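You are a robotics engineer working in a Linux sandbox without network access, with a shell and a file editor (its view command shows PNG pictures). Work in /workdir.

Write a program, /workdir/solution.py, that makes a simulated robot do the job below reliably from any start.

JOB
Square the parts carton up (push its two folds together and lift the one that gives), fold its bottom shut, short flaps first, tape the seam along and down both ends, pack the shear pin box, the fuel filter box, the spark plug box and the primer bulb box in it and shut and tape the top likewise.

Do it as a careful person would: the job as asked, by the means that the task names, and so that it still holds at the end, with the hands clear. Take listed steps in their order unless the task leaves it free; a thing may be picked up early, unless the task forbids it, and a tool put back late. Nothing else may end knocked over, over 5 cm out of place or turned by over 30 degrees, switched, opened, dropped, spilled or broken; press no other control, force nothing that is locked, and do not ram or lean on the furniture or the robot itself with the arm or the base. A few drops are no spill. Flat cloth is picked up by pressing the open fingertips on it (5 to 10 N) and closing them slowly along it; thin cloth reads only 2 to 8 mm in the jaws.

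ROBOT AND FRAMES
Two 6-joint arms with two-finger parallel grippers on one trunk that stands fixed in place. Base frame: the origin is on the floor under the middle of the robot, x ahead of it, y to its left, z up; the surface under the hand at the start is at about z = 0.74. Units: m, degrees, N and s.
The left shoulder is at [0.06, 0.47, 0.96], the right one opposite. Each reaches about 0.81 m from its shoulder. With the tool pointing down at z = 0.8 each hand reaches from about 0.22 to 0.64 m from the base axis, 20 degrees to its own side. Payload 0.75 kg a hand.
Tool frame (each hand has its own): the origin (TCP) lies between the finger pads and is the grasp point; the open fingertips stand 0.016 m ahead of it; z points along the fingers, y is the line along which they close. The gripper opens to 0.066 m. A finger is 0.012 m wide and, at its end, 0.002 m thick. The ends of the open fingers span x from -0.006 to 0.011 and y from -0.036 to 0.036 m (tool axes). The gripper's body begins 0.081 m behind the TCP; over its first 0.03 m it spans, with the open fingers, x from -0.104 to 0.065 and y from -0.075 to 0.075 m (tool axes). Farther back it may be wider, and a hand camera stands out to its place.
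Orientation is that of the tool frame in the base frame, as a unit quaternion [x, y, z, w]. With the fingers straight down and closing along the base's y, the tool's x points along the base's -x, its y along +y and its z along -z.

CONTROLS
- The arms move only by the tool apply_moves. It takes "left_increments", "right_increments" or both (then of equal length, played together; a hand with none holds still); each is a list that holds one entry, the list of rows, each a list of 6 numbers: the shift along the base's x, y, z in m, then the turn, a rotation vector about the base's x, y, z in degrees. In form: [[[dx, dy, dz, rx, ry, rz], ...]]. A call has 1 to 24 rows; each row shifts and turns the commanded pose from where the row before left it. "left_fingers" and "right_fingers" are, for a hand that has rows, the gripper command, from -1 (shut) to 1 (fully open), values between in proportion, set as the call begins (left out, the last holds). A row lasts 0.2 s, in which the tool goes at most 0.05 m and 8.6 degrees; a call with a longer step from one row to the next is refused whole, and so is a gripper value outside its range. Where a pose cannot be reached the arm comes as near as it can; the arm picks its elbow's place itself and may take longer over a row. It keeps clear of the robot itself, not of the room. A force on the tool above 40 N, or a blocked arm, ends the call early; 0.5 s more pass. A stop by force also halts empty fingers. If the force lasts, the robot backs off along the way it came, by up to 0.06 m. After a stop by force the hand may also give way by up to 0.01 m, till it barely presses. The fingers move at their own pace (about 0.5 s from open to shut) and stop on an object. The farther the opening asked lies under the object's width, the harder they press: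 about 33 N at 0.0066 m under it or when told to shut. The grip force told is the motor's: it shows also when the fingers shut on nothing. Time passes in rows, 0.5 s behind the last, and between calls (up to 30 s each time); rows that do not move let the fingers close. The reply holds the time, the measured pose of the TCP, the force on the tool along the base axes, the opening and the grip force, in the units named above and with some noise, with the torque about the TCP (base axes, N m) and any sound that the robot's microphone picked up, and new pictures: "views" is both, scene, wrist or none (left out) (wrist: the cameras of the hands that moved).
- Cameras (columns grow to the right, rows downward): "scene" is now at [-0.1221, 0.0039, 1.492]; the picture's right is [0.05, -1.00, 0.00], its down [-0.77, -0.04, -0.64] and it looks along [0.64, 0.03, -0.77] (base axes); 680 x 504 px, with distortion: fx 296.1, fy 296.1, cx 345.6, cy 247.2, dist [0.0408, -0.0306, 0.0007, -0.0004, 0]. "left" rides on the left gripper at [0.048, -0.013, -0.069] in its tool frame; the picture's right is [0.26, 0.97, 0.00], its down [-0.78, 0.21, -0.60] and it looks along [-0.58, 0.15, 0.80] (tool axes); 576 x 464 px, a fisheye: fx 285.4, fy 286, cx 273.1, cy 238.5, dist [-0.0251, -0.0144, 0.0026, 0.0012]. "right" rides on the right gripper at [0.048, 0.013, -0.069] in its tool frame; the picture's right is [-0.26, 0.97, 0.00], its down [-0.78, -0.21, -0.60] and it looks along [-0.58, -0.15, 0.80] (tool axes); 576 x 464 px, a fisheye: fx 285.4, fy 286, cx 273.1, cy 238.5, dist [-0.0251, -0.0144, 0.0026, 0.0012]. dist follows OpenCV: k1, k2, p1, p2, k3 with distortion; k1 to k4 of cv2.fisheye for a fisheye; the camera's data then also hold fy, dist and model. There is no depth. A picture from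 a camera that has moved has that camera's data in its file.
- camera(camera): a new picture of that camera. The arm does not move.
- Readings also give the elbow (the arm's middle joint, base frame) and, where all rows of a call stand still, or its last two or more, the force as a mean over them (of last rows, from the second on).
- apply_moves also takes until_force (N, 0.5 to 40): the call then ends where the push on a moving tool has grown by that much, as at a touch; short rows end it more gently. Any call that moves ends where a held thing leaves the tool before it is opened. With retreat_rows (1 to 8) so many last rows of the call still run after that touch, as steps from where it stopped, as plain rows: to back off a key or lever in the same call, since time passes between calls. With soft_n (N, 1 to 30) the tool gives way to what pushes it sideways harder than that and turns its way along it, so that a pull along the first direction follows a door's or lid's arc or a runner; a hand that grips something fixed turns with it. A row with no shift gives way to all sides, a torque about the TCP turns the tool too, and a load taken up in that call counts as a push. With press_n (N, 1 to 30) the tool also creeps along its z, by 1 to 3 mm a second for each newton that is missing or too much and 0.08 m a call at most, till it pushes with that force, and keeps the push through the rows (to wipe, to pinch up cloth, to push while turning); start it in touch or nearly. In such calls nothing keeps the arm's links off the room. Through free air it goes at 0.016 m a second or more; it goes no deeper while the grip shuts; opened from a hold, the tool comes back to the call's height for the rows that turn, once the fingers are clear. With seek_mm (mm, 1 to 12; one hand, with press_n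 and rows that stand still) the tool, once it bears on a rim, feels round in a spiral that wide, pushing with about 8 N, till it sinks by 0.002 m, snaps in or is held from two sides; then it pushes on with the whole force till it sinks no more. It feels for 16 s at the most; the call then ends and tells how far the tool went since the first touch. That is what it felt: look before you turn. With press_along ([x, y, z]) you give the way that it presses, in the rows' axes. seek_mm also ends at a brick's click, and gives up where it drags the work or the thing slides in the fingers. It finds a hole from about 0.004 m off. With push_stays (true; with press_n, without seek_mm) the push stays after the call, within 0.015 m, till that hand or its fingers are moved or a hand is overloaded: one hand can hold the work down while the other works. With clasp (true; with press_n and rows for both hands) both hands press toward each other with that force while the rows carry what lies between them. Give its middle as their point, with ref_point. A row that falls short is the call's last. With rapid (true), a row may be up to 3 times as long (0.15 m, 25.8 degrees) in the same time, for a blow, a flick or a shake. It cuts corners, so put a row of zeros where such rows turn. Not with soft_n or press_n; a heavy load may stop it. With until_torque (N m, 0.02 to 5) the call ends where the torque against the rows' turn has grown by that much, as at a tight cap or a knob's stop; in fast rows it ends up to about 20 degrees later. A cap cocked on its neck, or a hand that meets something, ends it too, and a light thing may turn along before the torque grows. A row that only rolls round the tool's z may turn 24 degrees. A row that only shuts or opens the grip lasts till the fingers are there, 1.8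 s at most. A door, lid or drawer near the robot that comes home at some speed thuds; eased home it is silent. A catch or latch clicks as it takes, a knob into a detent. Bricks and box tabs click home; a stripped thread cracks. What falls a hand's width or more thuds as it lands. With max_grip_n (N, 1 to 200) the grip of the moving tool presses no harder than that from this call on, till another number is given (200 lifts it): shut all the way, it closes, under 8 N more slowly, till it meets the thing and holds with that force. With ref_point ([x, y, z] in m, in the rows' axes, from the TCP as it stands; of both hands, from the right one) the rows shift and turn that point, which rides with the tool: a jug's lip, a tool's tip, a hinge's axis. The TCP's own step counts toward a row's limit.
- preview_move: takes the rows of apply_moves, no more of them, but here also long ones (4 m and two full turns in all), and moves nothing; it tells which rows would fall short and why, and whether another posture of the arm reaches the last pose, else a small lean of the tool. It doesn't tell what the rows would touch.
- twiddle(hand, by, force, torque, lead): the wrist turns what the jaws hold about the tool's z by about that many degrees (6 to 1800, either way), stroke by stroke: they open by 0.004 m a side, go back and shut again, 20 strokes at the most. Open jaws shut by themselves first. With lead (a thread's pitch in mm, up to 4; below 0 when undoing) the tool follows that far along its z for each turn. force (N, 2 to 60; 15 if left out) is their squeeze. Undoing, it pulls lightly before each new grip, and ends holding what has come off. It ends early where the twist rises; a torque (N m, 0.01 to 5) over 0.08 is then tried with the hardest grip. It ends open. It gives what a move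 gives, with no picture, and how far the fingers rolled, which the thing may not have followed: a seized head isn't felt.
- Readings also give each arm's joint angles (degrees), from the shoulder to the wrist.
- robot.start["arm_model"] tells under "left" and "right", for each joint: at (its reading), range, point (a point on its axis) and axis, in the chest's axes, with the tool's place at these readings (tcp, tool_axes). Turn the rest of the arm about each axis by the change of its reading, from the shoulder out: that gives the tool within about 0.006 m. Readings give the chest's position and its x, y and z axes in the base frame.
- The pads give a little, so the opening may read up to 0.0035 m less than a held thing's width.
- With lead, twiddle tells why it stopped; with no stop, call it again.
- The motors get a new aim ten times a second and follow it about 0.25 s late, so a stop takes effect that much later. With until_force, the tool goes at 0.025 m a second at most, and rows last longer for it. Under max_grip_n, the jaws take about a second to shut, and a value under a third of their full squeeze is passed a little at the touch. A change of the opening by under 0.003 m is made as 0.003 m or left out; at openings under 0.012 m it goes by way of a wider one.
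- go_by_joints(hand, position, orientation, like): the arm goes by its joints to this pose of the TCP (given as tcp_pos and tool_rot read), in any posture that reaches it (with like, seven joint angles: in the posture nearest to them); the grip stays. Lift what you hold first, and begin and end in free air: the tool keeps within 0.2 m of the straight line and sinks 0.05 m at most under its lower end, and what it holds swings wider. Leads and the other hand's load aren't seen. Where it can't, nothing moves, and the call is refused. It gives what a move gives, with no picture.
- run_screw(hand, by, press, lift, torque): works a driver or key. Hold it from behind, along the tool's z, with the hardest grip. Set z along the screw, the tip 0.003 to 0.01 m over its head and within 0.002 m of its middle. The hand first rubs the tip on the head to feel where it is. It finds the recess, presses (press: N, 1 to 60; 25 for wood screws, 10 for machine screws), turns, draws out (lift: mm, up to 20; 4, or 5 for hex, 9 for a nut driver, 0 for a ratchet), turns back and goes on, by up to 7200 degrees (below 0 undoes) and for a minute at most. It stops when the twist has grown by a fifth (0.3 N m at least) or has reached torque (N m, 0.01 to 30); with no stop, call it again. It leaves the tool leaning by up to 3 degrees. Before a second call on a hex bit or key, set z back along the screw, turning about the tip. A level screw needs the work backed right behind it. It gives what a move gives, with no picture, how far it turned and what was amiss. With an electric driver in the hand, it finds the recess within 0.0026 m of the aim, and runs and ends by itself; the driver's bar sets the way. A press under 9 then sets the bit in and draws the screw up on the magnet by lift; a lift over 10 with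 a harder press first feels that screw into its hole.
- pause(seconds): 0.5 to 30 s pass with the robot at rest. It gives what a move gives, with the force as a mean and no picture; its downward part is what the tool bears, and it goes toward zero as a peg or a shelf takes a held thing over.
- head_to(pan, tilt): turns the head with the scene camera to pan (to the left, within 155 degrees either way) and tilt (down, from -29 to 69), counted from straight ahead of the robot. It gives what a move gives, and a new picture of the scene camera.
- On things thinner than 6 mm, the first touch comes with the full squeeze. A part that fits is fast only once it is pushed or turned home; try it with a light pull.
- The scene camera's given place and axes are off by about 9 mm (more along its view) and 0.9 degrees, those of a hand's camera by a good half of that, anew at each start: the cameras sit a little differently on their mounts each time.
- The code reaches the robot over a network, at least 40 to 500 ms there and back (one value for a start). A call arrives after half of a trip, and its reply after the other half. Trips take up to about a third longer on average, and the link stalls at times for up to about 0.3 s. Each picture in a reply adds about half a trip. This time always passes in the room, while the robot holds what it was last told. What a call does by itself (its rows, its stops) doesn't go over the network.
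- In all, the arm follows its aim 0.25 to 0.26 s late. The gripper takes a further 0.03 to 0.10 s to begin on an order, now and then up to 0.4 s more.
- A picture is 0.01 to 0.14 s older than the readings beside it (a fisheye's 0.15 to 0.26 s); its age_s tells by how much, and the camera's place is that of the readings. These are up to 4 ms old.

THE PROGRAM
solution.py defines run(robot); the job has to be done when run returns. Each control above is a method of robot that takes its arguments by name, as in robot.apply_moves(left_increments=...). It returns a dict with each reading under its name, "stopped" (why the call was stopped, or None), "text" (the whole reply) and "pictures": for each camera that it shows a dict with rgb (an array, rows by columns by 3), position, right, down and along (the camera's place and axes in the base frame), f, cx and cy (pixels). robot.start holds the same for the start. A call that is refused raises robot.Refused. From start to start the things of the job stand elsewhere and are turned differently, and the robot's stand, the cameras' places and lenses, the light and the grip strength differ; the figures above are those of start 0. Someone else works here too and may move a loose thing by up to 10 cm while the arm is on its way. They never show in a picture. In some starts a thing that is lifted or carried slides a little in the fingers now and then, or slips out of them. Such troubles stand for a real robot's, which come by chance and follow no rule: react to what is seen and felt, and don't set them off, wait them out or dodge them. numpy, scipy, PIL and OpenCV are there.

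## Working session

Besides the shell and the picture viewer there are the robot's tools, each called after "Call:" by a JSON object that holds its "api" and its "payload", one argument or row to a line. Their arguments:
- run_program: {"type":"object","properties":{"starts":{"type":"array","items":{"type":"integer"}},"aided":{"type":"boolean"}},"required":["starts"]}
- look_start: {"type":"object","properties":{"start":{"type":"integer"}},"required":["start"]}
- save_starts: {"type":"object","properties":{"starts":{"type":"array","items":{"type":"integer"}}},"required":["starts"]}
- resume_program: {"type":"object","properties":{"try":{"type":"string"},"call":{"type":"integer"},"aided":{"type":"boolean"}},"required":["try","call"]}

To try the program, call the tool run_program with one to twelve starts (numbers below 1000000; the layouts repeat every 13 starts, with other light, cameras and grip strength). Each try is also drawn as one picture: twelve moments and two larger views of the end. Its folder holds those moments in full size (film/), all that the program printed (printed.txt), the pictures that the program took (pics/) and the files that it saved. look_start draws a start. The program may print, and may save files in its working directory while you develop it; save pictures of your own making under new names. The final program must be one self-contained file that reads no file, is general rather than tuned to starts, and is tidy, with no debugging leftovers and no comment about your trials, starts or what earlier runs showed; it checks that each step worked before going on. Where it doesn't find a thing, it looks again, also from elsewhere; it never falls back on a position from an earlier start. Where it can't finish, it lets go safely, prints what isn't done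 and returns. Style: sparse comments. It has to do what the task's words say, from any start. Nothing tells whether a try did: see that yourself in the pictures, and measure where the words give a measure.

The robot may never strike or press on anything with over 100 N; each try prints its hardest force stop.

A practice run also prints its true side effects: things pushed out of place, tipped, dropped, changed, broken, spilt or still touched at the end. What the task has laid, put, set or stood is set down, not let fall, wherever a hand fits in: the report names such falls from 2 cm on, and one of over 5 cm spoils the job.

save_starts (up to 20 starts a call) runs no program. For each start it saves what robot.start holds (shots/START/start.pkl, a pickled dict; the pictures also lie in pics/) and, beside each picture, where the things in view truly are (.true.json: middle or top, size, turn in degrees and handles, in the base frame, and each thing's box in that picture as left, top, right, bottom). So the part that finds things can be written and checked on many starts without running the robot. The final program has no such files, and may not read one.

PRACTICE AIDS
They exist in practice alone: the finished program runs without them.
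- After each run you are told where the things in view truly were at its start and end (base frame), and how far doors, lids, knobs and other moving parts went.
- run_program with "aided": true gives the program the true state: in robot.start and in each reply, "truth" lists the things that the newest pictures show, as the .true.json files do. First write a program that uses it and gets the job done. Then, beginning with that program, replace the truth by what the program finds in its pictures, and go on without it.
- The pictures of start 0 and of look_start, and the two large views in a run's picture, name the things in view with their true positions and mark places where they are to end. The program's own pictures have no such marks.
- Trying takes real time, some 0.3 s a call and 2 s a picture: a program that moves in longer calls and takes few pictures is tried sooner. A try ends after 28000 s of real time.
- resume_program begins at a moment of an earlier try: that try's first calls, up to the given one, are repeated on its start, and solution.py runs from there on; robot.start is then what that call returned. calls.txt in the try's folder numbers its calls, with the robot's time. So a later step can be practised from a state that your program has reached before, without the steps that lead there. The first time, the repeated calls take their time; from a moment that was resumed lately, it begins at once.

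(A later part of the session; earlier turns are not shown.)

```bash
cd /workdir && cat dev/see.py
```

```text
from dataclasses import dataclass, replace
from itertools import product
from scipy.optimize import minimize
from core import *

# ---------------------------------------------------------------- shapes

BOXES = {'shear pin box': ('green', (.066, .044, .024)), 'fuel filter box': ('yellow', (.075, .040, .036)),
         'spark plug box': ('blue', (.090, .026, .026)), 'primer bulb box': ('red', (.052, .036, .032))}
LONG, WIDE, HIGH, FLAP = .104, .074, .048, .07
TABLE_HALF = vec(.38, .69, .3)
RANGES = {'alpha': (0, 135), 'short': (-20, 100), 'left': (-100, 92), 'right': (-100, 92)}
CORNERS = np.array(list(product((-1, 1), repeat=3)), float)


@dataclass
class Block:
    c: np.ndarray
    R: np.ndarray
    half: np.ndarray

    @property
    def yaw(self):
        return heading(self.R[:, 0])

    def corners(self):
        return self.c + CORNERS * self.half @ self.R.T

    def turned(self, angle):
        return replace(self, R=rot(Z, angle) @ self.R)

    def near(self, other, within, angle):
        return norm(self.c - other.c) < within and abs(wrap(self.yaw - other.yaw)) < angle

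    def distance(self, points):
        d = np.abs((points - self.c) @ self.R) - self.half
        return norm(np.maximum(d, 0)) + np.minimum(d.max(-1), 0)


@dataclass
class Carton:
    """The tube of four walls: lying on a long wall, standing on its flaps, or sitting on its shut bottom."""
    stance: str
    table: float
    x: float
    y: float
    yaw: float
    alpha: float = 90
    short: float = 0
    left: float = 0
    right: float = 0

    @property
    def c(self):
        rise = {'lying': .004 + .07 * sind(self.alpha), 'standing': .119, 'sitting': .05}[self.stance]
        return vec(self.x, self.y, self.table + rise)

    @property
    def R(self):
        """Along the long walls, across them, and along the tube toward the end that is worked on."""
        return rot(Z, self.yaw) @ rot(X, 90 * (self.stance == 'lying'))

    @property
    def top(self):
        return self.c + HIGH * Z

    def panels(self):
        b = vec(cosd(self.alpha), sind(self.alpha), 0)
        across, below = vec(b[1], -b[0], 0), 90 * (self.stance == 'sitting')
        out = []
        for mid, half, inward, hinge, angle in ((LONG * X, WIDE * b, -across, HIGH - .004, self.short),
                                                (-LONG * X, WIDE * b, across, HIGH - .004, self.short),
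                                                (WIDE * b, LONG * X, -Y, HIGH, self.left),
                                                (-WIDE * b, LONG * X, Y, HIGH, self.right)):
            ends = np.array([half, -half])
            out.append(mid + np.r_[ends + hinge * Z, ends[::-1] - hinge * Z])
            for s, bend in ((1, angle), (-1, below)):
                root = mid + .95 * ends + s * hinge * Z
                out.append(np.r_[root, root[::-1] + FLAP * (s * cosd(bend) * Z + sind(bend) * inward)])
        return self.c + np.array(out) @ self.R.T

    def bounds(self):
        local = self.panels().reshape(-1, 3) @ self.R
        return Block(self.R @ (local.max(0) + local.min(0)) / 2, self.R, np.ptp(local, axis=0) / 2)


def flat_carton(x, y, yaw, z):
    return [Block(vec(x, y, z + .004), rot(Z, yaw), vec(.171, .117, .004)).corners()]


def lying_gun(x, y, yaw, z):
    return [vec(x, y, z + .029) + part @ rot(Z, yaw).T for part in GUN_PARTS]


def ring(r, n=14):
    return r * np.array([[cosd(a), sind(a), 0] for a in np.arange(n) * 360 / n])


ROLL, ROLLER, HANDLE = vec(.037, .0105, 0), vec(.141, -.05, 0), vec(-.0936, -.018, 0)
GUN_PARTS = [ROLL + np.r_[ring(.052) - .024 * Z, ring(.052) + .024 * Z], HANDLE + CORNERS * (.06, .0115, .013)]


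# ---------------------------------------------------------------- vision

# direction in the plane of log(red / green) and log(green / blue), its spread, and the least saturation
HUES = {'card': (57, 15, .18), 'tape': (59, 12, .68), 'green': (143, 25, .3), 'yellow': (79, 11, .65),
        'blue': (228, 28, .22), 'red': (12, 17, .5), 'gun': (34, 38, .5)}


def colours(rgb, table):
    """Hue, saturation and brightness, measured against the table's colour."""
    level = np.log((rgb.astype(np.float32) + 8) / (np.float32(table) + 8))
    u, v = level[..., 0] - level[..., 1], level[..., 1] - level[..., 2]
    return np.degrees(np.arctan2(v, u)), np.hypot(u, v), np.exp(level.max(-1))


def evidence(rgb, table, kind):
    """From -1 to 1: whether each pixel has this kind of colour. Dark and glaring pixels tell nothing."""
    hue, strength, light = colours(rgb, table)
    if kind == 'table':
        return np.clip(np.minimum((.1 - strength) / .03, (.2 - np.abs(np.log(light))) / .05), -1, 1)
    centre, spread, least = HUES[kind]
    w = np.clip(np.minimum((spread - np.abs(wrap(hue - centre))) / 4, (strength / least - 1) / .3), -1, 1)
    telling = strength < 1.5 * least if kind == 'card' else (light < 1.4) | (strength > least)
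    return w * np.where(w > 0, light > .42, (light > .62) & telling)


class Sight:
    """A picture straightened around a point, with each pixel's evidence for one kind of colour."""
    SIZE = 280

    def __init__(self, view, centre, radius, kind, scene):
        self.p, self.R = view.p, frame(centre - view.p, view.R[:, 0])
        self.k = self.SIZE / 2 / min(radius / norm(centre - view.p), 1.3)
        g = (np.arange(self.SIZE) - self.SIZE / 2) / self.k
        rays = np.dstack([*np.meshgrid(g, g), np.ones((self.SIZE,) * 2)]) @ self.R.T
        rgb, clear = scene.sample(view, self.p + rays)
        self.w = (evidence(rgb, scene.colour[view.hand], kind) * clear).astype(np.float32)
        if kind in ('card', 'gun'):
            self.w *= scene.backs(self.p, rays, kind) | (self.w < 0)

    def mask(self, solids):
        mask = np.zeros(self.w.shape, np.uint8)
        for corners in solids:
            c = (corners - self.p) @ self.R
            u = (c[:, :2] / np.maximum(c[:, 2:], .02) * self.k + self.SIZE / 2) * 16
            cv2.fillConvexPoly(mask, cv2.convexHull(u.astype(np.int32)), 1, cv2.LINE_8, 4)
        return mask

    def score(self, solids):
        mask = self.mask(solids)
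        return cv2.mean(self.w, mask)[0] * cv2.countNonZero(mask)


def fit(sights, shape, guesses, scale, start=None):
    """Parameters for which the outlines of shape(*parameters) best cover the evidence."""
    def cost(t):
        solids = shape(*t * scale)
        return -sum(s.score(solids) for s in sights)

    def descend(t, size, rounds):
        simplex = t + size * np.r_[np.zeros((1, len(t))), np.eye(len(t))]
        return minimize(cost, t, method='Nelder-Mead',
                        options=dict(initial_simplex=simplex, xatol=.02, fatol=2, maxfev=rounds * len(t))).x

    scale = np.array(scale, float)
    best = min((descend(np.array(g) / scale, 1, 25) for g in guesses), key=cost)
    for size in (-1, .4, -.2):
        best = descend(best, size, 50)
    return best * scale


def agreement(sights, solids):
    """Share of the evidence in and just round the outlines that they explain, and how much of them is seen."""
    hit = miss = seen = area = 0
    for s in sights:
        mask = s.mask(solids) > 0
        rim = (cv2.dilate(mask.astype(np.uint8), np.ones((25, 25))) > 0) & ~mask
        hit += np.maximum(s.w[mask], 0).sum()
        miss += np.maximum(-s.w[mask], 0).sum() + np.maximum(s.w[rim], 0).sum()
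        seen = max(seen, np.abs(s.w[mask]).sum() / (mask.sum() + 1))
    return hit / (hit + miss + 1), seen


class Scene:
    """What the hand cameras have found on the table."""
    carton = gun = handled = None
    CELL = .004
    GRID = np.dstack([*np.meshgrid(np.arange(.1, 1.2, CELL), np.arange(-1, 1, CELL), indexing='ij')])

    def __init__(self, views, points):
        self.z, self.boxes = .745, {}
        self.clear = {h: cv2.erode(clear_pixels([v for v in views if v.hand == h]).astype(np.uint8), np.ones((7, 7)))
                      for h in HANDS}
        self.find_leaflet(points)
        self.find_table(views)

    def solids(self):
        return [self.table, self.leaflet, self.carton.bounds(), *self.loose()]

    def loose(self, but=None):
        """The gun and the boxes, without the one that is being handled."""
        things = [(name, box) for name, box in self.boxes.items()]
        if self.gun:
            things += [('tape gun', Block(self.gun.c + self.gun.R @ c, self.gun.R, half))
                       for c, half in ((HANDLE, vec(.062, .013, .016)), (.07 * X, vec(.085, .063, .029)))]
        return [block for name, block in things if name not in (self.handled, but)]

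    def sample(self, view, points):
        u = view.project(points).astype(np.float32)
        return cv2.remap(view.rgb, u, None, cv2.INTER_LINEAR), cv2.remap(self.clear[view.hand], u, None, cv2.INTER_NEAREST)

    def level(self, height):
        return np.dstack([self.GRID, np.full(self.GRID.shape[:2], self.z + height)])

    def plan(self, views, kind, height):
        """Mean evidence for a colour on a level over the table, as a map."""
        total = count = 0
        points = self.level(height)
        for v in views:
            rgb, clear = self.sample(v, points)
            w = evidence(rgb, self.colour[v.hand], kind) * clear
            total, count = total + w, count + np.abs(w)
        return total / (count + .3)

    def blobs(self, mask, width):
        """Centre, size and heading of the patches that are this wide, largest first."""
        n = int(width / self.CELL) | 1
        mask = cv2.morphologyEx(mask.astype(np.uint8), cv2.MORPH_OPEN, cv2.getStructuringElement(cv2.MORPH_ELLIPSE, (n, n)))
        found = []
        for outline in sorted(cv2.findContours(mask, cv2.RETR_EXTERNAL, cv2.CHAIN_APPROX_SIMPLE)[0],
                              key=cv2.contourArea, reverse=True):
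            c, size, angle = cv2.minAreaRect(self.GRID[outline[:, 0, 1], outline[:, 0, 0]].astype(np.float32))
            found.append((vec(*c), vec(max(size), min(size)), angle + 90 * (size[0] < size[1])))
        return found

    def inland(self, points):
        """How far inside the table's edge."""
        return (self.table.half - np.abs((points - self.table.c) @ self.table.R))[..., :2].min(-1)

    def behind_leaflet(self, eye, rays):
        sheet = self.leaflet
        far = (sheet.c - eye) @ sheet.R[:, 0] / (rays @ sheet.R[:, 0] + 1e-12)
        return (far > 0) & (sheet.distance(eye + rays * far[..., None]) < .012)

    def backs(self, eye, rays, kind):
        """Which rays have the bare table behind them, not something of a like colour."""
        def on_level(height):
            return eye + rays * ((self.z + height - eye[2]) / np.minimum(rays[..., 2:], -1e-3))

        plain = (self.inland(on_level(0)) > .008) & ~self.behind_leaflet(eye, rays)
        if self.gun and kind != 'gun':
            plain &= norm(on_level(.025) - self.gun.c - self.gun.R @ vec(.06, 0, 0)) > .105
        return plain

    def sights(self, views, centre, radius, kind, most=6):
        sights = [Sight(v, centre, radius, kind, self) for v in views
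                  if unit(centre - v.p) @ v.R[:, 2] > .45]
        return sorted(sights, key=lambda s: -np.abs(s.w[70:210, 70:210]).mean() * s.R[2, 2] ** 2 / (.2 + norm(centre - s.p)))[:most]

    def find_table(self, views):
        points, sheet = self.level(0)[::3, ::3], self.leaflet
        near = (sheet.distance(points) < .25) & ((points - sheet.c) @ sheet.R[:, 0] < 0)
        self.colour = {}
        for h in HANDS:
            seen = [self.sample(v, points) for v in views if v.hand == h]
            rgb = np.concatenate([rgb[(clear > 0) & near] for rgb, clear in seen])
            rgb = rgb[rgb.max(1) < 1.4 * rgb.min(1)]
            colour = max(rgb[::len(rgb) // 60], key=lambda c: evidence(rgb[::4], c, 'table').sum())
            for _ in range(3):
                colour = np.median(rgb[evidence(rgb, colour, 'table') > 0], 0)
            self.colour[h] = colour
        cells, w = self.GRID[::2, ::2].reshape(-1, 2), self.plan(views, 'table', 0)[::2, ::2].ravel() + .2

        def cost(t):
            inside = TABLE_HALF[:2] - np.abs((cells - t[:2]) @ rot(Z, t[2] * 100)[:2, :2])
            return -w @ np.clip(inside.min(1) / .016 + .5, 0, 1)

        t = min((minimize(cost, np.r_[sheet.c[:2], (sheet.yaw + k) / 100], method='Powell',
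                          options=dict(xtol=1e-3, direc=.03 * np.eye(3))) for k in (-15, 15)), key=lambda r: r.fun).x
        self.table = Block(vec(*t[:2], self.z - TABLE_HALF[2]), rot(Z, t[2] * 100), TABLE_HALF)

    def find_leaflet(self, points):
        """The printed sheet that leans back by 30 degrees behind the work."""
        p = points[(norm(points[:, :2]) < 1.2) & (np.abs(points[:, 2] - self.z - .14) < .12)]

        def on_sheet(yaw):
            R = rot(Z, yaw) @ rot(Y, 30)
            local = (p - self.z * Z) @ R
            for axis, width in ((0, .012), (1, .42)):
                within = np.abs(local[:, axis] - local[:, axis, None] - width / 2) <= width / 2
                local = local[within[within.sum(1).argmax()]]
            return local, R

        local, R = max(map(on_sheet, range(-120, 120)), key=lambda found: len(found[0]))
        if len(local) < 30:
            raise Failed('the leaflet is not found')
        depth = np.median(local[:, 0])
        centre = vec(depth, (local[:, 1].min() + local[:, 1].max()) / 2, .153 + depth * np.tan(np.radians(30)))
        self.leaflet = Block(self.z * Z + R @ centre, R, vec(.003, .213, .153))

    def open_table(self):
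        points = self.level(0)
        local = (points - self.leaflet.c) @ self.leaflet.R
        return (self.inland(points) > -.02) & ((local[..., 0] < -.005) | (np.abs(local[..., 1]) > .23))

    def find_flat(self, views):
        """The flat carton, its yaw pointing to the fold that lifts, and the table's height under it."""
        for c, size, yaw in self.blobs((self.plan(views, 'card', .01) > 0) & self.open_table(), .08):
            sights = self.sights(views, vec(*c, self.z), .28, 'card', 8)
            x, y, yaw, z = fit(sights, flat_carton, [(*c, yaw, self.z)], (.01, .01, 3, .005))
            share, seen = agreement(sights, flat_carton(x, y, yaw, z))
            if share < .85 or seen < .4:
                continue
            e, n, _ = rot(Z, yaw).T
            across = np.r_[-.11:-.055:.004, .055:.11:.004]
            points = vec(x, y, z + .008) + np.r_[-.06:.0601:.001][:, None, None] * e + across[:, None] * n
            shades = [rgb.mean((1, 2)) for rgb, clear in (self.sample(v, points) for v in views) if clear.all()]
            shade = sum(s / np.median(s) for s in shades)
            slot_ahead = shade[80:100].min() < shade[20:40].min()
            return Carton('lying', z, x, y, wrap(yaw + 180 * slot_ahead), alpha=0)

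    def fit_carton(self, views, guess, *free):
        """The carton near a guess, with some angles left free, and how well it explains the pictures."""
        names = ('x', 'y', 'yaw') + free

        def carton(*values):
            return replace(guess, **{k: np.clip(v, *RANGES.get(k, (-999, 999))) for k, v in zip(names, values)})

        def shape(*values):
            if guess.alpha == 0 and not free:
                return flat_carton(*values, self.z)
            return carton(*values).panels()

        sights = self.sights(views, guess.c, .3, 'card')
        values = fit(sights, shape, [[getattr(guess, k) for k in names]], (.012, .012, 6) + (12,) * len(free))
        share, seen = agreement(sights, shape(*values))
        return carton(*values), share * (seen > .3)

    def fit_gun(self, sights, guess):
        x, y, yaw = fit(sights, lambda *t: lying_gun(*t, self.z), [guess], (.01, .01, 4))
        share, seen = agreement(sights, lying_gun(x, y, yaw, self.z))
        if share > .7 and seen > .3:
            return Block(vec(x, y, self.z + .029), rot(Z, yaw), vec(.154, .063, .029))

    def find_gun(self, views):
        def about_roll(x, y, yaw):
            return (*(vec(x, y, 0) - rot(Z, yaw) @ ROLL)[:2], yaw)

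        for c, _, _ in self.blobs((self.plan(views, 'gun', .04) > 0) & self.open_table(), .06):
            sights = self.sights(views, vec(*c, self.z + .03), .24, 'gun')
            c = fit(sights, lambda x, y: lying_gun(*about_roll(x, y, 0), self.z)[:1], [c], (.02, .02))
            gun = self.fit_gun(sights, max((about_roll(*c, yaw) for yaw in range(-180, 180, 5)),
                                           key=lambda g: sum(s.score(lying_gun(*g, self.z)) for s in sights)))
            if gun:
                return gun

    def find_box(self, name, views):
        kind, size = BOXES[name]
        mask = cv2.morphologyEx((self.plan(views, kind, .022) > 0).astype(np.uint8), cv2.MORPH_CLOSE, np.ones((3, 3))) & self.open_table()
        if self.gun:
            mask &= np.minimum(norm(self.level(.029) - self.gun.c - self.gun.R @ ROLL) - .055,
                               Block(self.gun.c + self.gun.R @ HANDLE, self.gun.R, vec(.07, .022, 1)).distance(self.level(0))) > 0
        found = []
        for c, extent, yaw in self.blobs(mask, .012)[:3]:
            sights = self.sights(views, vec(*c, self.z + .015), .085, kind, 4)
            for order in ((0, 1, 2), (0, 2, 1)):
                half = np.array(size)[list(order)] / 2

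                def block(x, y, yaw):
                    return Block(vec(x, y, self.z + half[2]), rot(Z, yaw), half)

                box = block(*fit(sights, lambda *t: [block(*t).corners()], [(*c, yaw + k) for k in (0, 60, 120)], (.006, .006, 15)))
                share, seen = agreement(sights, [box.corners()])
                found.append((share * (seen > .3) - .08 * (order[1] == 2), box))
        share, box = max(found, key=lambda f: f[0], default=(0, None))
        return box if share > .6 else None

    def tape_on(self, views, start, along, normal, length):
        """For every 2 mm of a line on the carton, whether it is more orange than the card to its sides."""
        across = np.array([-.047, 0, .047])[:, None] + np.r_[-.006:.007:.002]
        points = start + np.arange(0, length, .002)[:, None, None] * along + across.reshape(-1, 1) * np.cross(along, normal)
        found = np.zeros(len(points), bool)
        for view in views:
            if unit(view.p - start) @ normal > .1:
                rgb, clear = self.sample(view, points)
                orange = np.where(clear, np.log(cv2.blur(rgb, (1, 3)) + 8.) @ (2, -1, -1), np.nan)
                left, middle, right = orange.reshape(-1, *across.shape).mean(2).T
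                found |= middle - np.fmax(left, right) > .07
        return found

    def is_packed(self, name, views, box):
        """Whether a good part of a box's top shows within the carton's walls."""
        height = box.c[2] + box.half[2] - self.z
        inside = Block(self.carton.c, self.carton.R, vec(LONG, WIDE, 1)).distance(self.level(height)) < 0
        area = (self.plan(views, BOXES[name][0], height)[inside] > 0).sum() * self.CELL ** 2
        return area > box.half[0] * box.half[1]

    def find_held(self, name, view, box):
        """A box between the fingers, which may have slid or swung about the line on which they close."""
        along, across, down = view.tool[1].T

        def block(x, z, swing):
            return Block(box.c + x * along + z * down, rot(across, swing) @ box.R, box.half)

        sights = [Sight(view, box.c, .075, BOXES[name][0], self)]
        found = block(*fit(sights, lambda *t: [block(*t).corners()], [(0, 0, 0)], (.005, .004, 6)))
        return found if agreement(sights, [found.corners()])[0] > .6 else None
```

```bash
cd /workdir && cat dev/work.py
```

```text
from contextlib import suppress
from see import *

# ---------------------------------------------------------------- room for the arms

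TIP, EDGE = vec(0, 0, .016), vec(-.006, 0, .016)
OPEN, HOVER, HOME = {h: 1 for h in HANDS}, .08, vec(29, -20, 111, 0, 79, 0)
PLATFORM = Block(vec(-.1, 0, .7), np.eye(3), vec(.284, .62, .136))
FINGERS = np.array([(0, s * y, z, r) for s in (-1, 1) for y, z, r in
                    ((.034, .011, .005), (.04, -.015, .013), (.044, -.048, .024))])
GRIPPER = np.array([(x, y, -.086, .014) for x in (-.016, .01) for y in (-.06, 0, .06)]
                   + [(.05, 0, -.08, .018), (-.09, 0, -.118, .034), (0, 0, -.14, .04), (0, 0, -.2, .045)])
GRIP = vec(-.058, -.018, 0)
GUN = np.array([(*ROLL + p, .03) for p in ring(.026, 6)] + [(*ROLLER + w * Z, .018) for w in (-.012, .012)]
               + [(*HANDLE + u * X, .016) for u in (-.046, -.02, .006, .032)])


def placed(balls, p, R):
    return np.c_[p + balls[:, :3] @ R.T, balls[:, 3]]


def gaps(block, balls):
    return block.distance(balls[..., :3]) - balls[..., 3]


def short_of(least, value):
    return np.maximum(1 - np.asarray(value) / least, 0)


def touch(point, R, tip=TIP, force=FREE[:3]):
    """The tool pose that has this spot of the fingers at a point and pushes with a force."""
    return point - R @ tip, R, wrench(force, R @ tip)


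def solve(hand, first, *later):
    """Joint angles for a pose; the wrist is bent the other way round only if that suits the later poses far better."""
    def room(q):
        least = margin(q)
        for p, R, *_ in later:
            q = inverse(hand, p, R, q)
            least = min(least, margin(q))
        return least

    q = inverse(hand, *first[:2])
    if q is not None and later and min(room(wrap(other_wrist(q))), 25) > room(q) + 8:
        q = wrap(other_wrist(q))
    if margin(q) < 0:
        raise Failed(f'the {hand} hand does not reach {np.round(first[0], 3)}')
    return q


def opening(width):
    return min(width / .033 - 1, 1)


class Hands(Robot):
    """The arms in the scene, with what they hold."""
    scene = None

    def __init__(self, robot):
        super().__init__(robot)
        self.held, self.put_back = {h: GUN[:0] for h in HANDS}, {}

    def body(self, hand, q):
        p, R, _, at = chain(hand, q[:6])
        forearm = np.c_[at[3] + np.outer((.2, .4, .6, .8), at[2] - at[3]), [.035] * 4]
        return np.r_[placed(np.r_[FINGERS, self.held[hand], GRIPPER], p, R), forearm]

    def both(self, pose, values, **extra):
        self.follow({h: [pose(h, v) for v in values] for h in HANDS}, **extra)

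    def spot(self, hand, tip):
        p, R = self.pose(hand)
        return p + R @ tip

    def clearance(self, tracks):
        """The room between the arms at every stop of the tracks, and then that to each thing."""
        n = len(next(iter(tracks.values())))
        bodies = {h: np.array([self.body(h, q) for q in tracks[h]] if h in tracks else [self.body(h, self.arm[h].q)] * n)
                  for h in HANDS}
        left, right = bodies['left'][:, :, None], bodies['right'][:, None]
        room = [(norm(left[..., :3] - right[..., :3]) - left[..., 3] - right[..., 3]).min((1, 2))]
        return room + [gaps(block, bodies[h]).min(1) for h in tracks for block in [PLATFORM, *self.scene.solids()]]

    def crowding(self, tracks):
        return (short_of(.035, self.clearance(tracks)) ** 2).sum()

    def angles(self, hand, to):
        return solve(hand, to) if isinstance(to, tuple) else to

    def go_home(self, *hands):
        self.travel({h: HOME for h in hands}, hold=0)

    def route(self, goal):
        """The tracks to these joint angles that keep best clear."""
        now, home = {h: self.arm[h].q for h in goal}, {h: HOME for h in goal}

        def raised(stop):
            return {h: q - vec(0, 14, 0, 0, 0, 0) for h, q in stop.items()}

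        def tracks(stops):
            legs = [self.between(a, b) for a, b in zip([now] + stops, stops)]
            return {h: np.concatenate([leg[h] for leg in legs]) for h in goal}

        detours = [[], [raised(goal)], [raised(now), raised(goal)], [raised(now), home, raised(goal)]]
        return min((tracks(stops + [goal]) for stops in detours),
                   key=lambda t: self.crowding(t) + .01 * sum(map(len, t.values())))

    def travel(self, poses, **extra):
        """Through free air to poses or joint angles; an idle hand makes way."""
        goal = {h: self.angles(h, to) for h, to in poses.items()}
        idle = [h for h in HANDS if h not in goal and not self.arm[h].push.any() and not len(self.held[h])]
        if idle and self.clearance(self.route(goal))[0].min() < .05:
            self.play(self.route({h: HOME for h in idle}), hold=0)
        self.play(self.route(goal), **extra)
        for h, q in goal.items():
            if self.joints(h)[4] * q[4] < -100:
                self.anchor(h, q)

    def viewpoint(self, hand, target, head, dip=50, far=.36):
        R = aim(head, 65 - dip)
        return target - far * aim(head, 90 - dip)[:, 2] - R @ vec(.048, 0, -.069), R

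    def watch(self, target, hands=HANDS, dip=50, far=.36):
        """Pictures of a place, each hand looking from its own side."""
        poses = {}
        for h in hands:
            head = heading(target - shoulder(h))
            for lower, back in product(range(dip, 20, -8), (far, far + .08, far + .16)):
                q = inverse(h, *self.viewpoint(h, target, head - 12 * SIDE[h], lower, back))
                if margin(q) > 8 and q[2] > 30:
                    poses[h] = q
                    break
        if not poses:
            return []
        self.travel(poses, fingers={h: 1 for h in poses})
        return self.look(*poses)

    def face(self, target, normal):
        """A picture of a wall, from as nearly in front of it as a hand can get."""
        options = []
        for h, aside, dip, far in product(HANDS, range(-80, 81, 10), range(20, 71, 10), (.18, .24)):
            q = inverse(h, *self.viewpoint(h, target, heading(-normal) + aside, dip, far))
            if margin(q) > 8 and q[2] > 30:
                room = min(gaps(block, self.body(h, q)).min() for block in [PLATFORM, *self.scene.solids()])
                options.append((min(cosd(aside) * cosd(dip), .75) + .002 * dip + .01 * (h == 'right') - (room < .03), h, q))
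        _, h, q = max(options, key=lambda option: option[0])
        self.travel({other: q if other == h else HOME for other in HANDS}, fingers=OPEN)
        return self.look(h)


# ---------------------------------------------------------------- motions

def gun_frame(head, pitch):
    """The gun on edge, pointing along a heading and pitched up from level."""
    return rot(Z, head) @ rot(Y, -pitch) @ frame(Y, X)


# slanting along the handle, the pads hold the gun against twisting
GUN_GRIP = aim(0, 40, 180)


class Motions(Hands):
    """The single steps of the job. Each leaves in the scene what it expects to have done."""

    def expect(self, holds, complaint):
        if not holds:
            raise Failed(complaint)

    def carton_is(self, **changes):
        self.scene.carton = replace(self.scene.carton, **changes)

    def holds_nothing(self, hand):
        self.held[hand], self.arm[hand].load = GUN[:0], Arm.load
        self.put_back.pop(hand, None)

    def pinch(self, *hands):
        self.play({h: [self.arm[h].q] for h in hands}, fingers={h: -1 for h in hands}, hold=4, max_grip_n=200)
        self.expect(all(.0008 < self.width(h) < .009 for h in hands), 'the fingers missed the flap')

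    def let_go(self, *hands, to=.3):
        self.play({h: [self.arm[h].q] for h in hands}, fingers={h: to for h in hands}, hold=4, max_grip_n=200)

    def grasp(self, box, R):
        return touch(box.c + (box.half[2] - .012) * Z, R)[:2]

    def box_below(self, h, name):
        return self.scene.boxes[name]

    def take_box(self, h, name, box, R):
        """Returns the box as it lies in the tool's frame."""
        self.scene.boxes[name] = box
        p = self.grasp(box, R)[0]
        self.travel({h: (p + HOVER * Z, R)}, fingers={h: 1}, hold=0)
        self.scene.handled = name
        self.move(h, p + .035 * Z)
        seen = self.box_below(h, name)
        self.expect(seen.near(box, .015, 15), f'the {name} has been moved')
        p, R = self.grasp(seen, seen.R @ box.R.T @ R)
        self.move(h, p + .025 * Z, R, grip=opening(2 * seen.half[1] + .02))
        self.settle(h)
        self.move(h, p, step=.008)
        self.settle(h)
        self.move(h, grip=-1, max_grip_n=12, hold=10)
        self.expect(abs(self.width(h) - 2 * seen.half[1]) < .008, f'the fingers missed the {name}')
        p, R = self.pose(h)
        inhand = Block((seen.c - p) @ R * (1, 0, 1), R.T @ seen.R, seen.half)
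        self.held[h] = np.c_[inhand.c + (inhand.corners() - inhand.c) * .7, [.006] * 8]
        self.shift(h, .06 * Z, hold=0)
        return inhand

    def holding(self, inhand, box):
        """The tool pose that brings a held box to this place."""
        R = box.R @ inhand.R.T
        return box.c - R @ inhand.c, R

    def put_box(self, h, name, inhand, box, above):
        p, R = self.holding(inhand, box)
        self.move(h, p + above * Z, R)
        self.settle(h)
        self.move(h, p + .002 * Z, step=.01)
        self.let_go(h, to=opening(self.width(h) + .009))
        self.holds_nothing(h)
        self.move(h, p + above * Z, hold=0)
        self.scene.boxes[name], self.scene.handled = box, None

    def slide(self, hands, x, y, yaw):
        """Drag the flat carton under the fingertips; it takes two hands to turn it."""
        flat = self.scene.carton
        twist, way = wrap(yaw - flat.yaw), vec(x - flat.x, y - flat.y, 0)
        across = rot(Z, 90 - twist / 2)[:, 0]
        radius = min(vec(.14, .09) / (np.abs(across @ rot(Z, flat.yaw))[:2] + 1e-6)) * (len(hands) - 1)

        def pose(h, t, up=0, force=0):
            point = vec(flat.x, flat.y, flat.table + .011 + up) + t * way + rot(Z, t * twist) @ across * radius * SIDE[h]
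            drag = unit(way + np.cross(Z, across) * np.radians(twist) * radius * SIDE[h]) * (0 < t < 1)
            return touch(point, aim(heading(point - shoulder(h)), 25, 150), EDGE, force * (.45 * drag - Z))

        self.travel({h: pose(h, 0, .06) for h in hands}, fingers={h: -1 for h in hands}, hold=0)
        self.follow({h: [pose(h, 0, .01)] for h in hands})
        self.settle(*hands)
        self.follow({h: [pose(h, t, 0, 7) for t in np.linspace(0, 1, 12)] for h in hands}, step=.012)
        self.follow({h: [pose(h, 1), pose(h, 1, .06)] for h in hands}, hold=0)
        self.carton_is(x=x, y=y, yaw=yaw)

    def square(self, rise=.002, end=104):
        """Push the two folds together and lift the one that gives, with the left hand as a stop."""
        tube = self.scene.carton
        c, e, fold = vec(tube.x, tube.y, 0), tube.R[:, 0], .1 + .07 * cosd(tube.alpha)
        hinge = c + (.2 - fold) * e
        tilt = {'left': 45, 'right': 30}
        level = {h: tube.table + .012 * sind(tilt[h]) for h in HANDS}

        def beside(h, gap, up, force=0, lean=0):
            point = c - SIDE[h] * (fold + gap) * e + (level[h] + up) * Z
            return touch(point, aim(heading(SIDE[h] * e), tilt[h] + lean), EDGE, -force * Z)

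        def arc(angle, radius=.128):
            point = hinge + (tube.table + .004) * Z + radius * (cosd(angle) * e + sind(angle) * Z)
            return touch(point, aim(heading(-e), tilt['right']), EDGE)

        self.travel({h: beside(h, .022, .07) for h in HANDS}, fingers=OPEN, hold=0)
        self.both(lambda h, up: beside(h, .022, up), [.008])
        self.settle(*HANDS)
        self.both(lambda h, force: beside(h, .022, -.002, force), [0, 5], step=.005, hold=3)
        level = {h: self.spot(h, EDGE)[2] for h in HANDS}
        felt = np.mean([level[h] - .012 * sind(tilt[h]) for h in HANDS])
        self.scene.z = np.clip(felt, tube.table - .004, tube.table + .005)
        self.both(lambda h, up: beside(h, .014, up), [.006, rise])
        self.settle(*HANDS, within=.0008)
        self.both(lambda h, gap: beside(h, gap, rise), [.004, -.011 if tube.alpha < 8 else 0], step=.005)
        angles = np.r_[max(tube.alpha - 15, 5):end:5, end]
        self.follow({'right': [arc(a) for a in angles[angles < 60]]}, step=.005, hold=0)
        self.move('left', *beside('left', -.005, rise + .003, 0, 9), hold=0)
        self.follow({'right': [arc(a) for a in angles[angles >= 60]]}, step=.005, hold=15)
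        for alpha in (end, 45):
            x, y = (hinge + (.07 * cosd(alpha) - .1) * e)[:2]
            self.carton_is(table=self.scene.z, x=x, y=y, alpha=alpha)
        self.follow({'right': [arc(a) for a in (92, 80, 68, 56, 44)] + [arc(36, .15), arc(36, .19), arc(48, .24)]},
                    step=.01, hold=0)
        self.follow({'left': [beside('left', .015, .012, 0, 9), beside('left', .04, .1)]}, hold=0)

    def stand(self, x, y, bend=40, slant=25):
        """Take the tube by the near flap of its upper wall and stand it on its far end."""
        tube, h = self.scene.carton, 'right'
        e, n = tube.R[:, 0], tube.R[:, 2]
        root = .048 * n + (.002 + .07 * sind(tube.alpha)) * Z + .07 * cosd(tube.alpha) * e

        def pose(t, up=0):
            Q, flap = rot(-e, 90 * t), rot(-e, 90 * t + bend * (1 - t))
            centre = vec(tube.x + t * (x - tube.x), tube.y + t * (y - tube.y),
                         tube.table + up + .119 * sind(90 * t) + (tube.c[2] - tube.table) * cosd(90 * t)) + .02 * t * n
            z = -flap @ (n * cosd(slant) + e * sind(slant))
            return centre + Q @ root + .047 * flap @ n, frame(z, np.cross(z, flap @ Z))

        p, R = pose(0, -.024)
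        self.travel({h: (p + .04 * n + .08 * Z, R)}, fingers={h: 1}, hold=0)
        self.move(h, p + .04 * n)
        self.settle(h)
        self.move(h, p, step=.01)
        self.move(h, *pose(0), grip=-1, step=.005)
        self.pinch(h)
        for t in (.3,.6,.8,1): self.follow({h: [pose(k, .003 + .024 * k * k) for k in (t-.1, t)]}, step=.012, spin=4)
        self.move(h, *pose(1), step=.004)
        self.let_go(h)
        self.shift(h, .06 * Z, hold=0)
        self.carton_is(stance='standing', x=x, y=y, alpha=tube.alpha - 6)

    def shear(self, x, y, yaw):
        """Work the corner creases by the two long flaps till the tube stays square."""
        start = self.scene.carton

        def pose(h, t, alpha, up=0):
            a, m, _ = rot(Z, start.yaw + t * wrap(yaw - start.yaw)).T
            centre = start.top + t * vec(x - start.x, y - start.y, 0) + (FLAP - .012 + up) * Z
            wall = .07 * (cosd(alpha) * a + sind(alpha) * m) + .002 * m
            return centre + SIDE[h] * (wall - .045 * a), aim(heading(SIDE[h] * a), 40)

        self.travel({h: pose(h, 0, start.alpha, .06) for h in HANDS}, fingers={h: .5 for h in HANDS}, hold=0)
        self.both(lambda h, alpha: pose(h, 0, alpha), [start.alpha])
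        self.settle(*HANDS)
        self.pinch(*HANDS)
        self.both(lambda h, alpha: pose(h, 1, alpha), [65, 80, 95, 110, 120, 130, 143], step=.01, hold=3)
        self.both(lambda h, alpha: pose(h, 1, alpha), [125, 110, 100, 90], step=.01)
        self.let_go(*HANDS)
        self.both(lambda h, up: pose(h, 1, 90, up), [.06], hold=0)
        self.carton_is(x=x, y=y, yaw=yaw, alpha=90)

    def fold_short(self, depth=.04, gap=.0165):
        """Each hand folds a short flap in with one finger and nips it toward its wall, so that it springs back level."""
        carton = self.scene.carton
        a, m, _ = carton.R.T
        out = {h: -SIDE[h] * a for h in HANDS}
        if abs(a[1]) > .7:
            R = {h: aim(heading(-out[h]), 15, 90 * SIDE[h]) for h in HANDS}
            aside, come = 0, {h: .06 * Z + .01 * out[h] for h in HANDS}
        else:
            R = {h: rot(np.cross(Z, out[h]), t) @ aim(heading(-SIDE[h] * m), 34) for h, t in zip(HANDS, (12, -5))}
            aside, come = .02, {h: .03 * Z + .12 * SIDE[h] * m + .01 * out[h] for h in HANDS}
        hinge = {h: carton.top - .004 * Z + .1 * out[h] - SIDE[h] * aside * m for h in HANDS}
        inner = {h: -np.sign(R[h][:, 1] @ out[h]) * Y for h in HANDS}

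        def pose(h, angle, off=0, by=0):
            along, face = cosd(angle) * Z - sind(angle) * out[h], cosd(angle) * out[h] + sind(angle) * Z
            return touch(hinge[h] + .044 * along + (.004 + off) * face + by, R[h], TIP + .033 * inner[h],
                         -face * np.clip(angle / 45, 0, 2))

        def astride(h):
            return touch(hinge[h] - depth * Z + (.003 - gap) * out[h], R[h], TIP + gap / 2 * inner[h])

        self.travel({h: pose(h, 0, .014, come[h]) for h in HANDS}, fingers=OPEN, hold=0)
        self.both(lambda h, off: pose(h, 0, off), [.022, .014])
        self.settle(*HANDS)
        self.follow({h: [pose(h, t) for t in range(0, 121, 15)] + [astride(h)] for h in HANDS}, step=.008)
        self.settle(*HANDS, within=.002)
        with suppress(Stopped):  # a nip that barely touches counts as a lost hold
            self.let_go(*HANDS, to=opening(gap))
        self.let_go(*HANDS, to=1)
        self.both(pose, [120, 105, 90, 70], step=.008, hold=0)
        self.both(lambda h, up: pose(h, 70, 0, come[h] + up * Z), [.04], hold=0)
        self.carton_is(short=90)

    def turn_by_flap(self, x, y, yaw):
        """Lift the standing carton by a long flap and set it down elsewhere."""
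        start, h = self.scene.carton, 'right'
        first, last = wrap(vec(start.yaw, yaw) + 135, 180) - 135

        def pose(t, up):
            a, m, _ = rot(Z, first + t * (last - first)).T
            centre = start.top + t * vec(x - start.x, y - start.y, 0)
            return centre + .072 * m + (FLAP - .014 + up) * Z, aim(heading(-a), 40)

        self.travel({'left': HOME, h: pose(0, .06)}, fingers={h: .5}, hold=0)
        self.move(h, *pose(0, 0))
        self.settle(h)
        self.pinch(h)
        self.follow({h: [pose(t, .012) for t in np.linspace(0, 1, 13)]}, hold=0)
        self.move(h, *pose(1, 0), step=.006)
        self.let_go(h)
        self.move(h, *pose(1, .06), hold=0)
        self.carton_is(x=x, y=y, yaw=yaw)

    def on_lid(self, aside, force=0, up=0, back=.04):
        """The left hand with a fingertip on the lid near each end of the seam."""
        carton = self.scene.carton
        a, m, _ = carton.R.T
        return touch(carton.top - back * a + aside * m + (.006 + up) * Z, aim(heading(-m), 55), TIP, -force * Z)

    def fold_long(self):
        """Fold both long flaps down; the left hand stays and holds them."""
        carton = self.scene.carton
        a, m, _ = carton.R.T
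        R = {'left': aim(heading(-m), 55), 'right': aim(heading(m), 45)}

        def pose(h, angle, radius=.04, off=0, force=0):
            out = SIDE[h] * m
            along, face = cosd(angle) * Z - sind(angle) * out, cosd(angle) * out + sind(angle) * Z
            return touch(carton.top + .072 * out + radius * along + (.003 + off) * face, R[h], TIP, -force * face)

        self.travel({h: pose(h, 0, .09, .11) for h in HANDS}, fingers=OPEN, hold=0)
        self.both(lambda h, radius: pose(h, 0, radius, .08), [.022])
        self.settle(*HANDS)
        self.follow({h: [pose(h, 0, .03, .025)] + [pose(h, t) for t in (0, 15, 30, 45)] for h in HANDS}, step=.007)
        self.expect(all(norm(self.pose(h)[0] - self.goal(h)[0]) < .014 for h in HANDS), 'a long flap jams')
        self.follow({h: [pose(h, 60), pose(h, 75), pose(h, 90, .04, .004, 9)] for h in HANDS}, step=.006)
        self.carton_is(left=90, right=90)
        self.follow({'left': [self.on_lid(.03, 0, .01, 0), self.on_lid(.02, 0, .012)]}, step=.008)
        self.settle('left', within=.002)
        self.follow({'left': [self.on_lid(-.014, 0, .011), self.on_lid(-.014, 12)]}, step=.006)
        self.follow({'right': [pose('right', 90, .04, .03), pose('right', 0, .1, .1)]}, hold=0)

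    def gun_pose(self, roller, G, force=FREE[:3]):
        return touch(roller, G @ GUN_GRIP, (ROLLER - GRIP) @ GUN_GRIP, force)

    def gun_on_its_nose(self, gun, t, up):
        """The gun with its roller end on the table, from lying (0) to hanging (1) under the hand."""
        G = turn(t * turn_of(gun_frame(150, -105) @ gun.R.T)) @ gun.R
        roller = gun.c + gun.R @ GRIP + G @ (ROLLER - GRIP)
        nose = .0125 * norm(G[2, :2]) + .029 * abs(G[2, 2])
        return self.gun_pose(vec(*roller[:2], self.scene.z + nose + up), G)

    def holds_gun(self, grip=GRIP, R=GUN_GRIP, weight=4):
        self.held['right'] = placed(GUN, -grip @ R, R.T)
        self.arm['right'].load = weight, (.022 * X - grip) @ R

    def gun_is_there(self):
        return True

    def grip_gun(self, p, R):
        h = 'right'
        self.travel({h: (p + HOVER * Z, R)}, fingers={h: 1}, hold=0)
        self.scene.handled = 'tape gun'
        self.move(h, p + .035 * Z)
        self.expect(self.gun_is_there(), 'the tape gun has been moved')
        self.settle(h)
        self.move(h, p, step=.01)
        self.move(h, grip=-1, hold=4, max_grip_n=200)
        self.expect(.016 < self.width(h) < .032, 'the fingers missed the tape gun')

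    def release_gun(self, gun):
        h = 'right'
        self.let_go(h, to=1)
        self.holds_nothing(h)
        self.shift(h, .07 * Z, hold=0)
        self.scene.gun, self.scene.handled = gun, None

    def drag_gun(self, to, tilt):
        """Slide the gun over the table by the end of its handle."""
        gun, grip, R = self.scene.gun, HANDLE - .035 * X, aim(0, tilt)
        self.grip_gun(gun.c + gun.R @ grip, gun.R @ R)
        self.holds_gun(grip, R, 0)
        self.move('right', to.c + to.R @ grip, to.R @ R, step=.012, spin=3)
        self.settle('right', within=.004)
        self.release_gun(to)

    def take_gun(self):
        gun, h = self.scene.gun, 'right'
        self.grip_gun(*self.gun_on_its_nose(gun, 0, 0)[:2])
        self.holds_gun(weight=2)
        self.follow({h: [self.gun_on_its_nose(gun, t, .002) for t in np.linspace(0, 1, 16)]}, hold=0)
        self.holds_gun()
        self.move(h, *self.gun_on_its_nose(gun, 1, .1), hold=0)

    def lay_gun(self, gun):
        h = 'right'
        self.travel({h: self.gun_on_its_nose(gun, 1, .1)}, hold=0)
        self.move(h, *self.gun_on_its_nose(gun, 1, .014))
        self.holds_gun(weight=2)
        self.follow({h: [self.gun_on_its_nose(gun, t, .008 * min(4 * t, 1)) for t in np.linspace(1, 0, 16)]}, hold=0)
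        self.arm[h].load = Arm.load
        self.move(h, *self.gun_on_its_nose(gun, 0, 0))
        self.release_gun(gun)

    def tape(self, low=-150, start=-.046, depth=-.063):
        """Roll the tape up the far wall, along the seam and down the near wall, feeling for each face, and cut it."""
        carton, h, r = self.scene.carton, 'right', .0125
        a, top, end = carton.R[:, 0], carton.top + .002 * Z, LONG + r
        felt = np.zeros(2)

        def pose(s, z, pitch, along=0, up=0):
            return self.gun_pose(top + (s + felt[0]) * a + (z + felt[1]) * Z, gun_frame(heading(-a), pitch), along * a + up * Z)

        def roll(*stops):
            self.follow({h: [pose(*stop) for stop in stops]}, step=.006, spin=3)
            roller = self.spot(h, (ROLLER - GRIP) @ GUN_GRIP) - top
            return vec(roller @ a, roller[2])

        self.heard = []
        self.move('left', *self.on_lid(-.012, 15))
        self.travel({h: pose(end + .02, .02, -100)}, hold=0)
        self.move(h, *pose(end + .014, start, -100))
        self.settle(h)
        felt[0] = roll((end, start, -100, 0, 0), (end, start, -100, -5.5, 0))[0] - end
        roll((end, start, -100, -5.5, 1), (end, .018, -100, -5.5, 2), (end - .005, .035, -100, -3, 1))
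        felt[1] = roll((.086, .035, -100, -2, 0), (.086, r + .006, -100, -2, 0), (.086, r + .004, -100, -2, -5))[1] - r
        felt[1] = roll((.086, r, -100, -2, -7), (.05, r, -90, -2, -7))[1] - r
        roll((.05, r, -90, 0, -7))
        self.expect(self.has_heard('rip'), 'the tape does not take')
        self.follow({'left': [self.on_lid(-.012), self.on_lid(-.012, 0, .008), self.on_lid(.048, 0, .008),
                              self.on_lid(.048), self.on_lid(.048, 18)]}, step=.008)
        felt[1] = roll((-.04, r, -88, -2, -7), (-.075, r, -92, -2, -7))[1] - r
        roll((-.075, r, -105, 0, -4), (-.09, r, -120, 0, -4), (-LONG, r, -132, -1, -5), (-end, r - .002, -142, -2, -3),
             (-end - .008, 0, low, 0, -1), (-end - .006, -.008, low, 0, -1))
        for _ in range(5):
            before, felt[0] = felt[0], roll((-end, -.008, low, 5.5, 0))[0] + end
            if abs(felt[0] - before) < .002:
                break
        roll((-end, -.035, low, 5.5, -1))
        roll((-end, depth, low, 5.5, -1))
        roll((-end, depth, -140, 5, 0), (-end, depth, -128, 5, 0), (-end, depth, -120, 5, 0))
        roll((-end, depth, -125, 0, 0), (-end - .025, depth, -125, 0, 0), (-end - .025, .04, -115, 0, 0))

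    def leave_lid(self):
        self.follow({'left': [self.on_lid(.048, 0, .01), self.on_lid(.14, 0, .1)]}, hold=0)

    def clasp(self, x, y, yaw, flip=False):
        """Carry the carton between the fingertips of both hands, or turn it over on the way."""
        start, half = self.scene.carton, WIDE

        def pose(h, t, force=0, up=0, gap=0, lean=0):
            Q, angle = rot(Z, start.yaw + t * wrap(yaw - start.yaw)), 180 * t * flip
            T, out = Q @ rot(Y, -angle), SIDE[h] * Q[:, 1]
            height = .104 * sind(angle) + max(.118 * cosd(angle), -.05 * cosd(angle)) if flip else start.c[2] - start.table + .005
            centre = vec(start.x + t * (x - start.x), start.y + t * (y - start.y), start.table + height + up)
            R = T @ aim(-90 * SIDE[h], 90 + 14 * t, 180) if flip else T @ aim(-90 * SIDE[h], 80)
            return touch(centre + .01 * T[:, 2] + (half + gap) * out, rot(np.cross(out, Z), lean) @ R, EDGE, -force * out)

        self.travel({h: solve(h, pose(h, 0, 0, .12, .085, 35), *(pose(h, t / 6) for t in range(7))) for h in HANDS},
                    fingers=OPEN, hold=0)
        self.follow({h: [pose(h, 0, 0, .01, .08, 30), pose(h, 0, 0, 0, .012)] for h in HANDS})
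        self.settle(*HANDS)
        self.both(lambda h, force: pose(h, 0, force), [0, 11], step=.006)
        half = norm(self.spot('left', EDGE) - self.spot('right', EDGE)) / 2
        self.expect(abs(half - WIDE) < .015, 'the hands missed the carton')
        self.both(lambda h, t: pose(h, t, 11, .018 if flip else .012), np.linspace(0, 1, 33 if flip else 4),
                  step=.02 if flip else .01, hold=0)
        self.both(lambda h, t: pose(h, t, 11, 0, 0, 6 * flip), [1], step=.005)
        self.follow({h: [pose(h, 1, 0, 0, .003, 6 * flip), pose(h, 1, 0, .01, .08, 30), pose(h, 1, 0, .14, .085, 35)]
                     for h in HANDS}, step=.015, hold=0)
        self.carton_is(x=x, y=y, yaw=yaw)
        if flip:
            self.carton_is(stance='sitting', short=0, left=0, right=0)

    def splay(self, end=105):
        """Bend the long flaps outward, out of the hands' way."""
        carton = self.scene.carton
        m = carton.R[:, 1]

        def pose(h, angle, radius=.05, off=0):
            out = SIDE[h] * m
            along, face = cosd(angle) * Z + sind(angle) * out, sind(angle) * Z - cosd(angle) * out
            R = aim(heading(-out), 10, 90)
            return touch(carton.top + .072 * out + radius * along + (.003 + off) * face, R,
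                         TIP - .034 * np.sign(R[:, 1] @ out) * Y)

        self.travel({h: pose(h, 0, .11, .015) for h in HANDS}, fingers=OPEN, hold=0)
        self.both(lambda h, off: pose(h, 0, .05, off), [.012])
        self.settle(*HANDS)
        self.both(pose, [*range(0, 91, 15), end], step=.008, hold=3)
        self.both(pose, [90, 70, 55], step=.008, hold=0)
        self.both(lambda h, off: pose(h, 55, .09, off), [.07], hold=0)
        self.carton_is(left=-50, right=-50)
```

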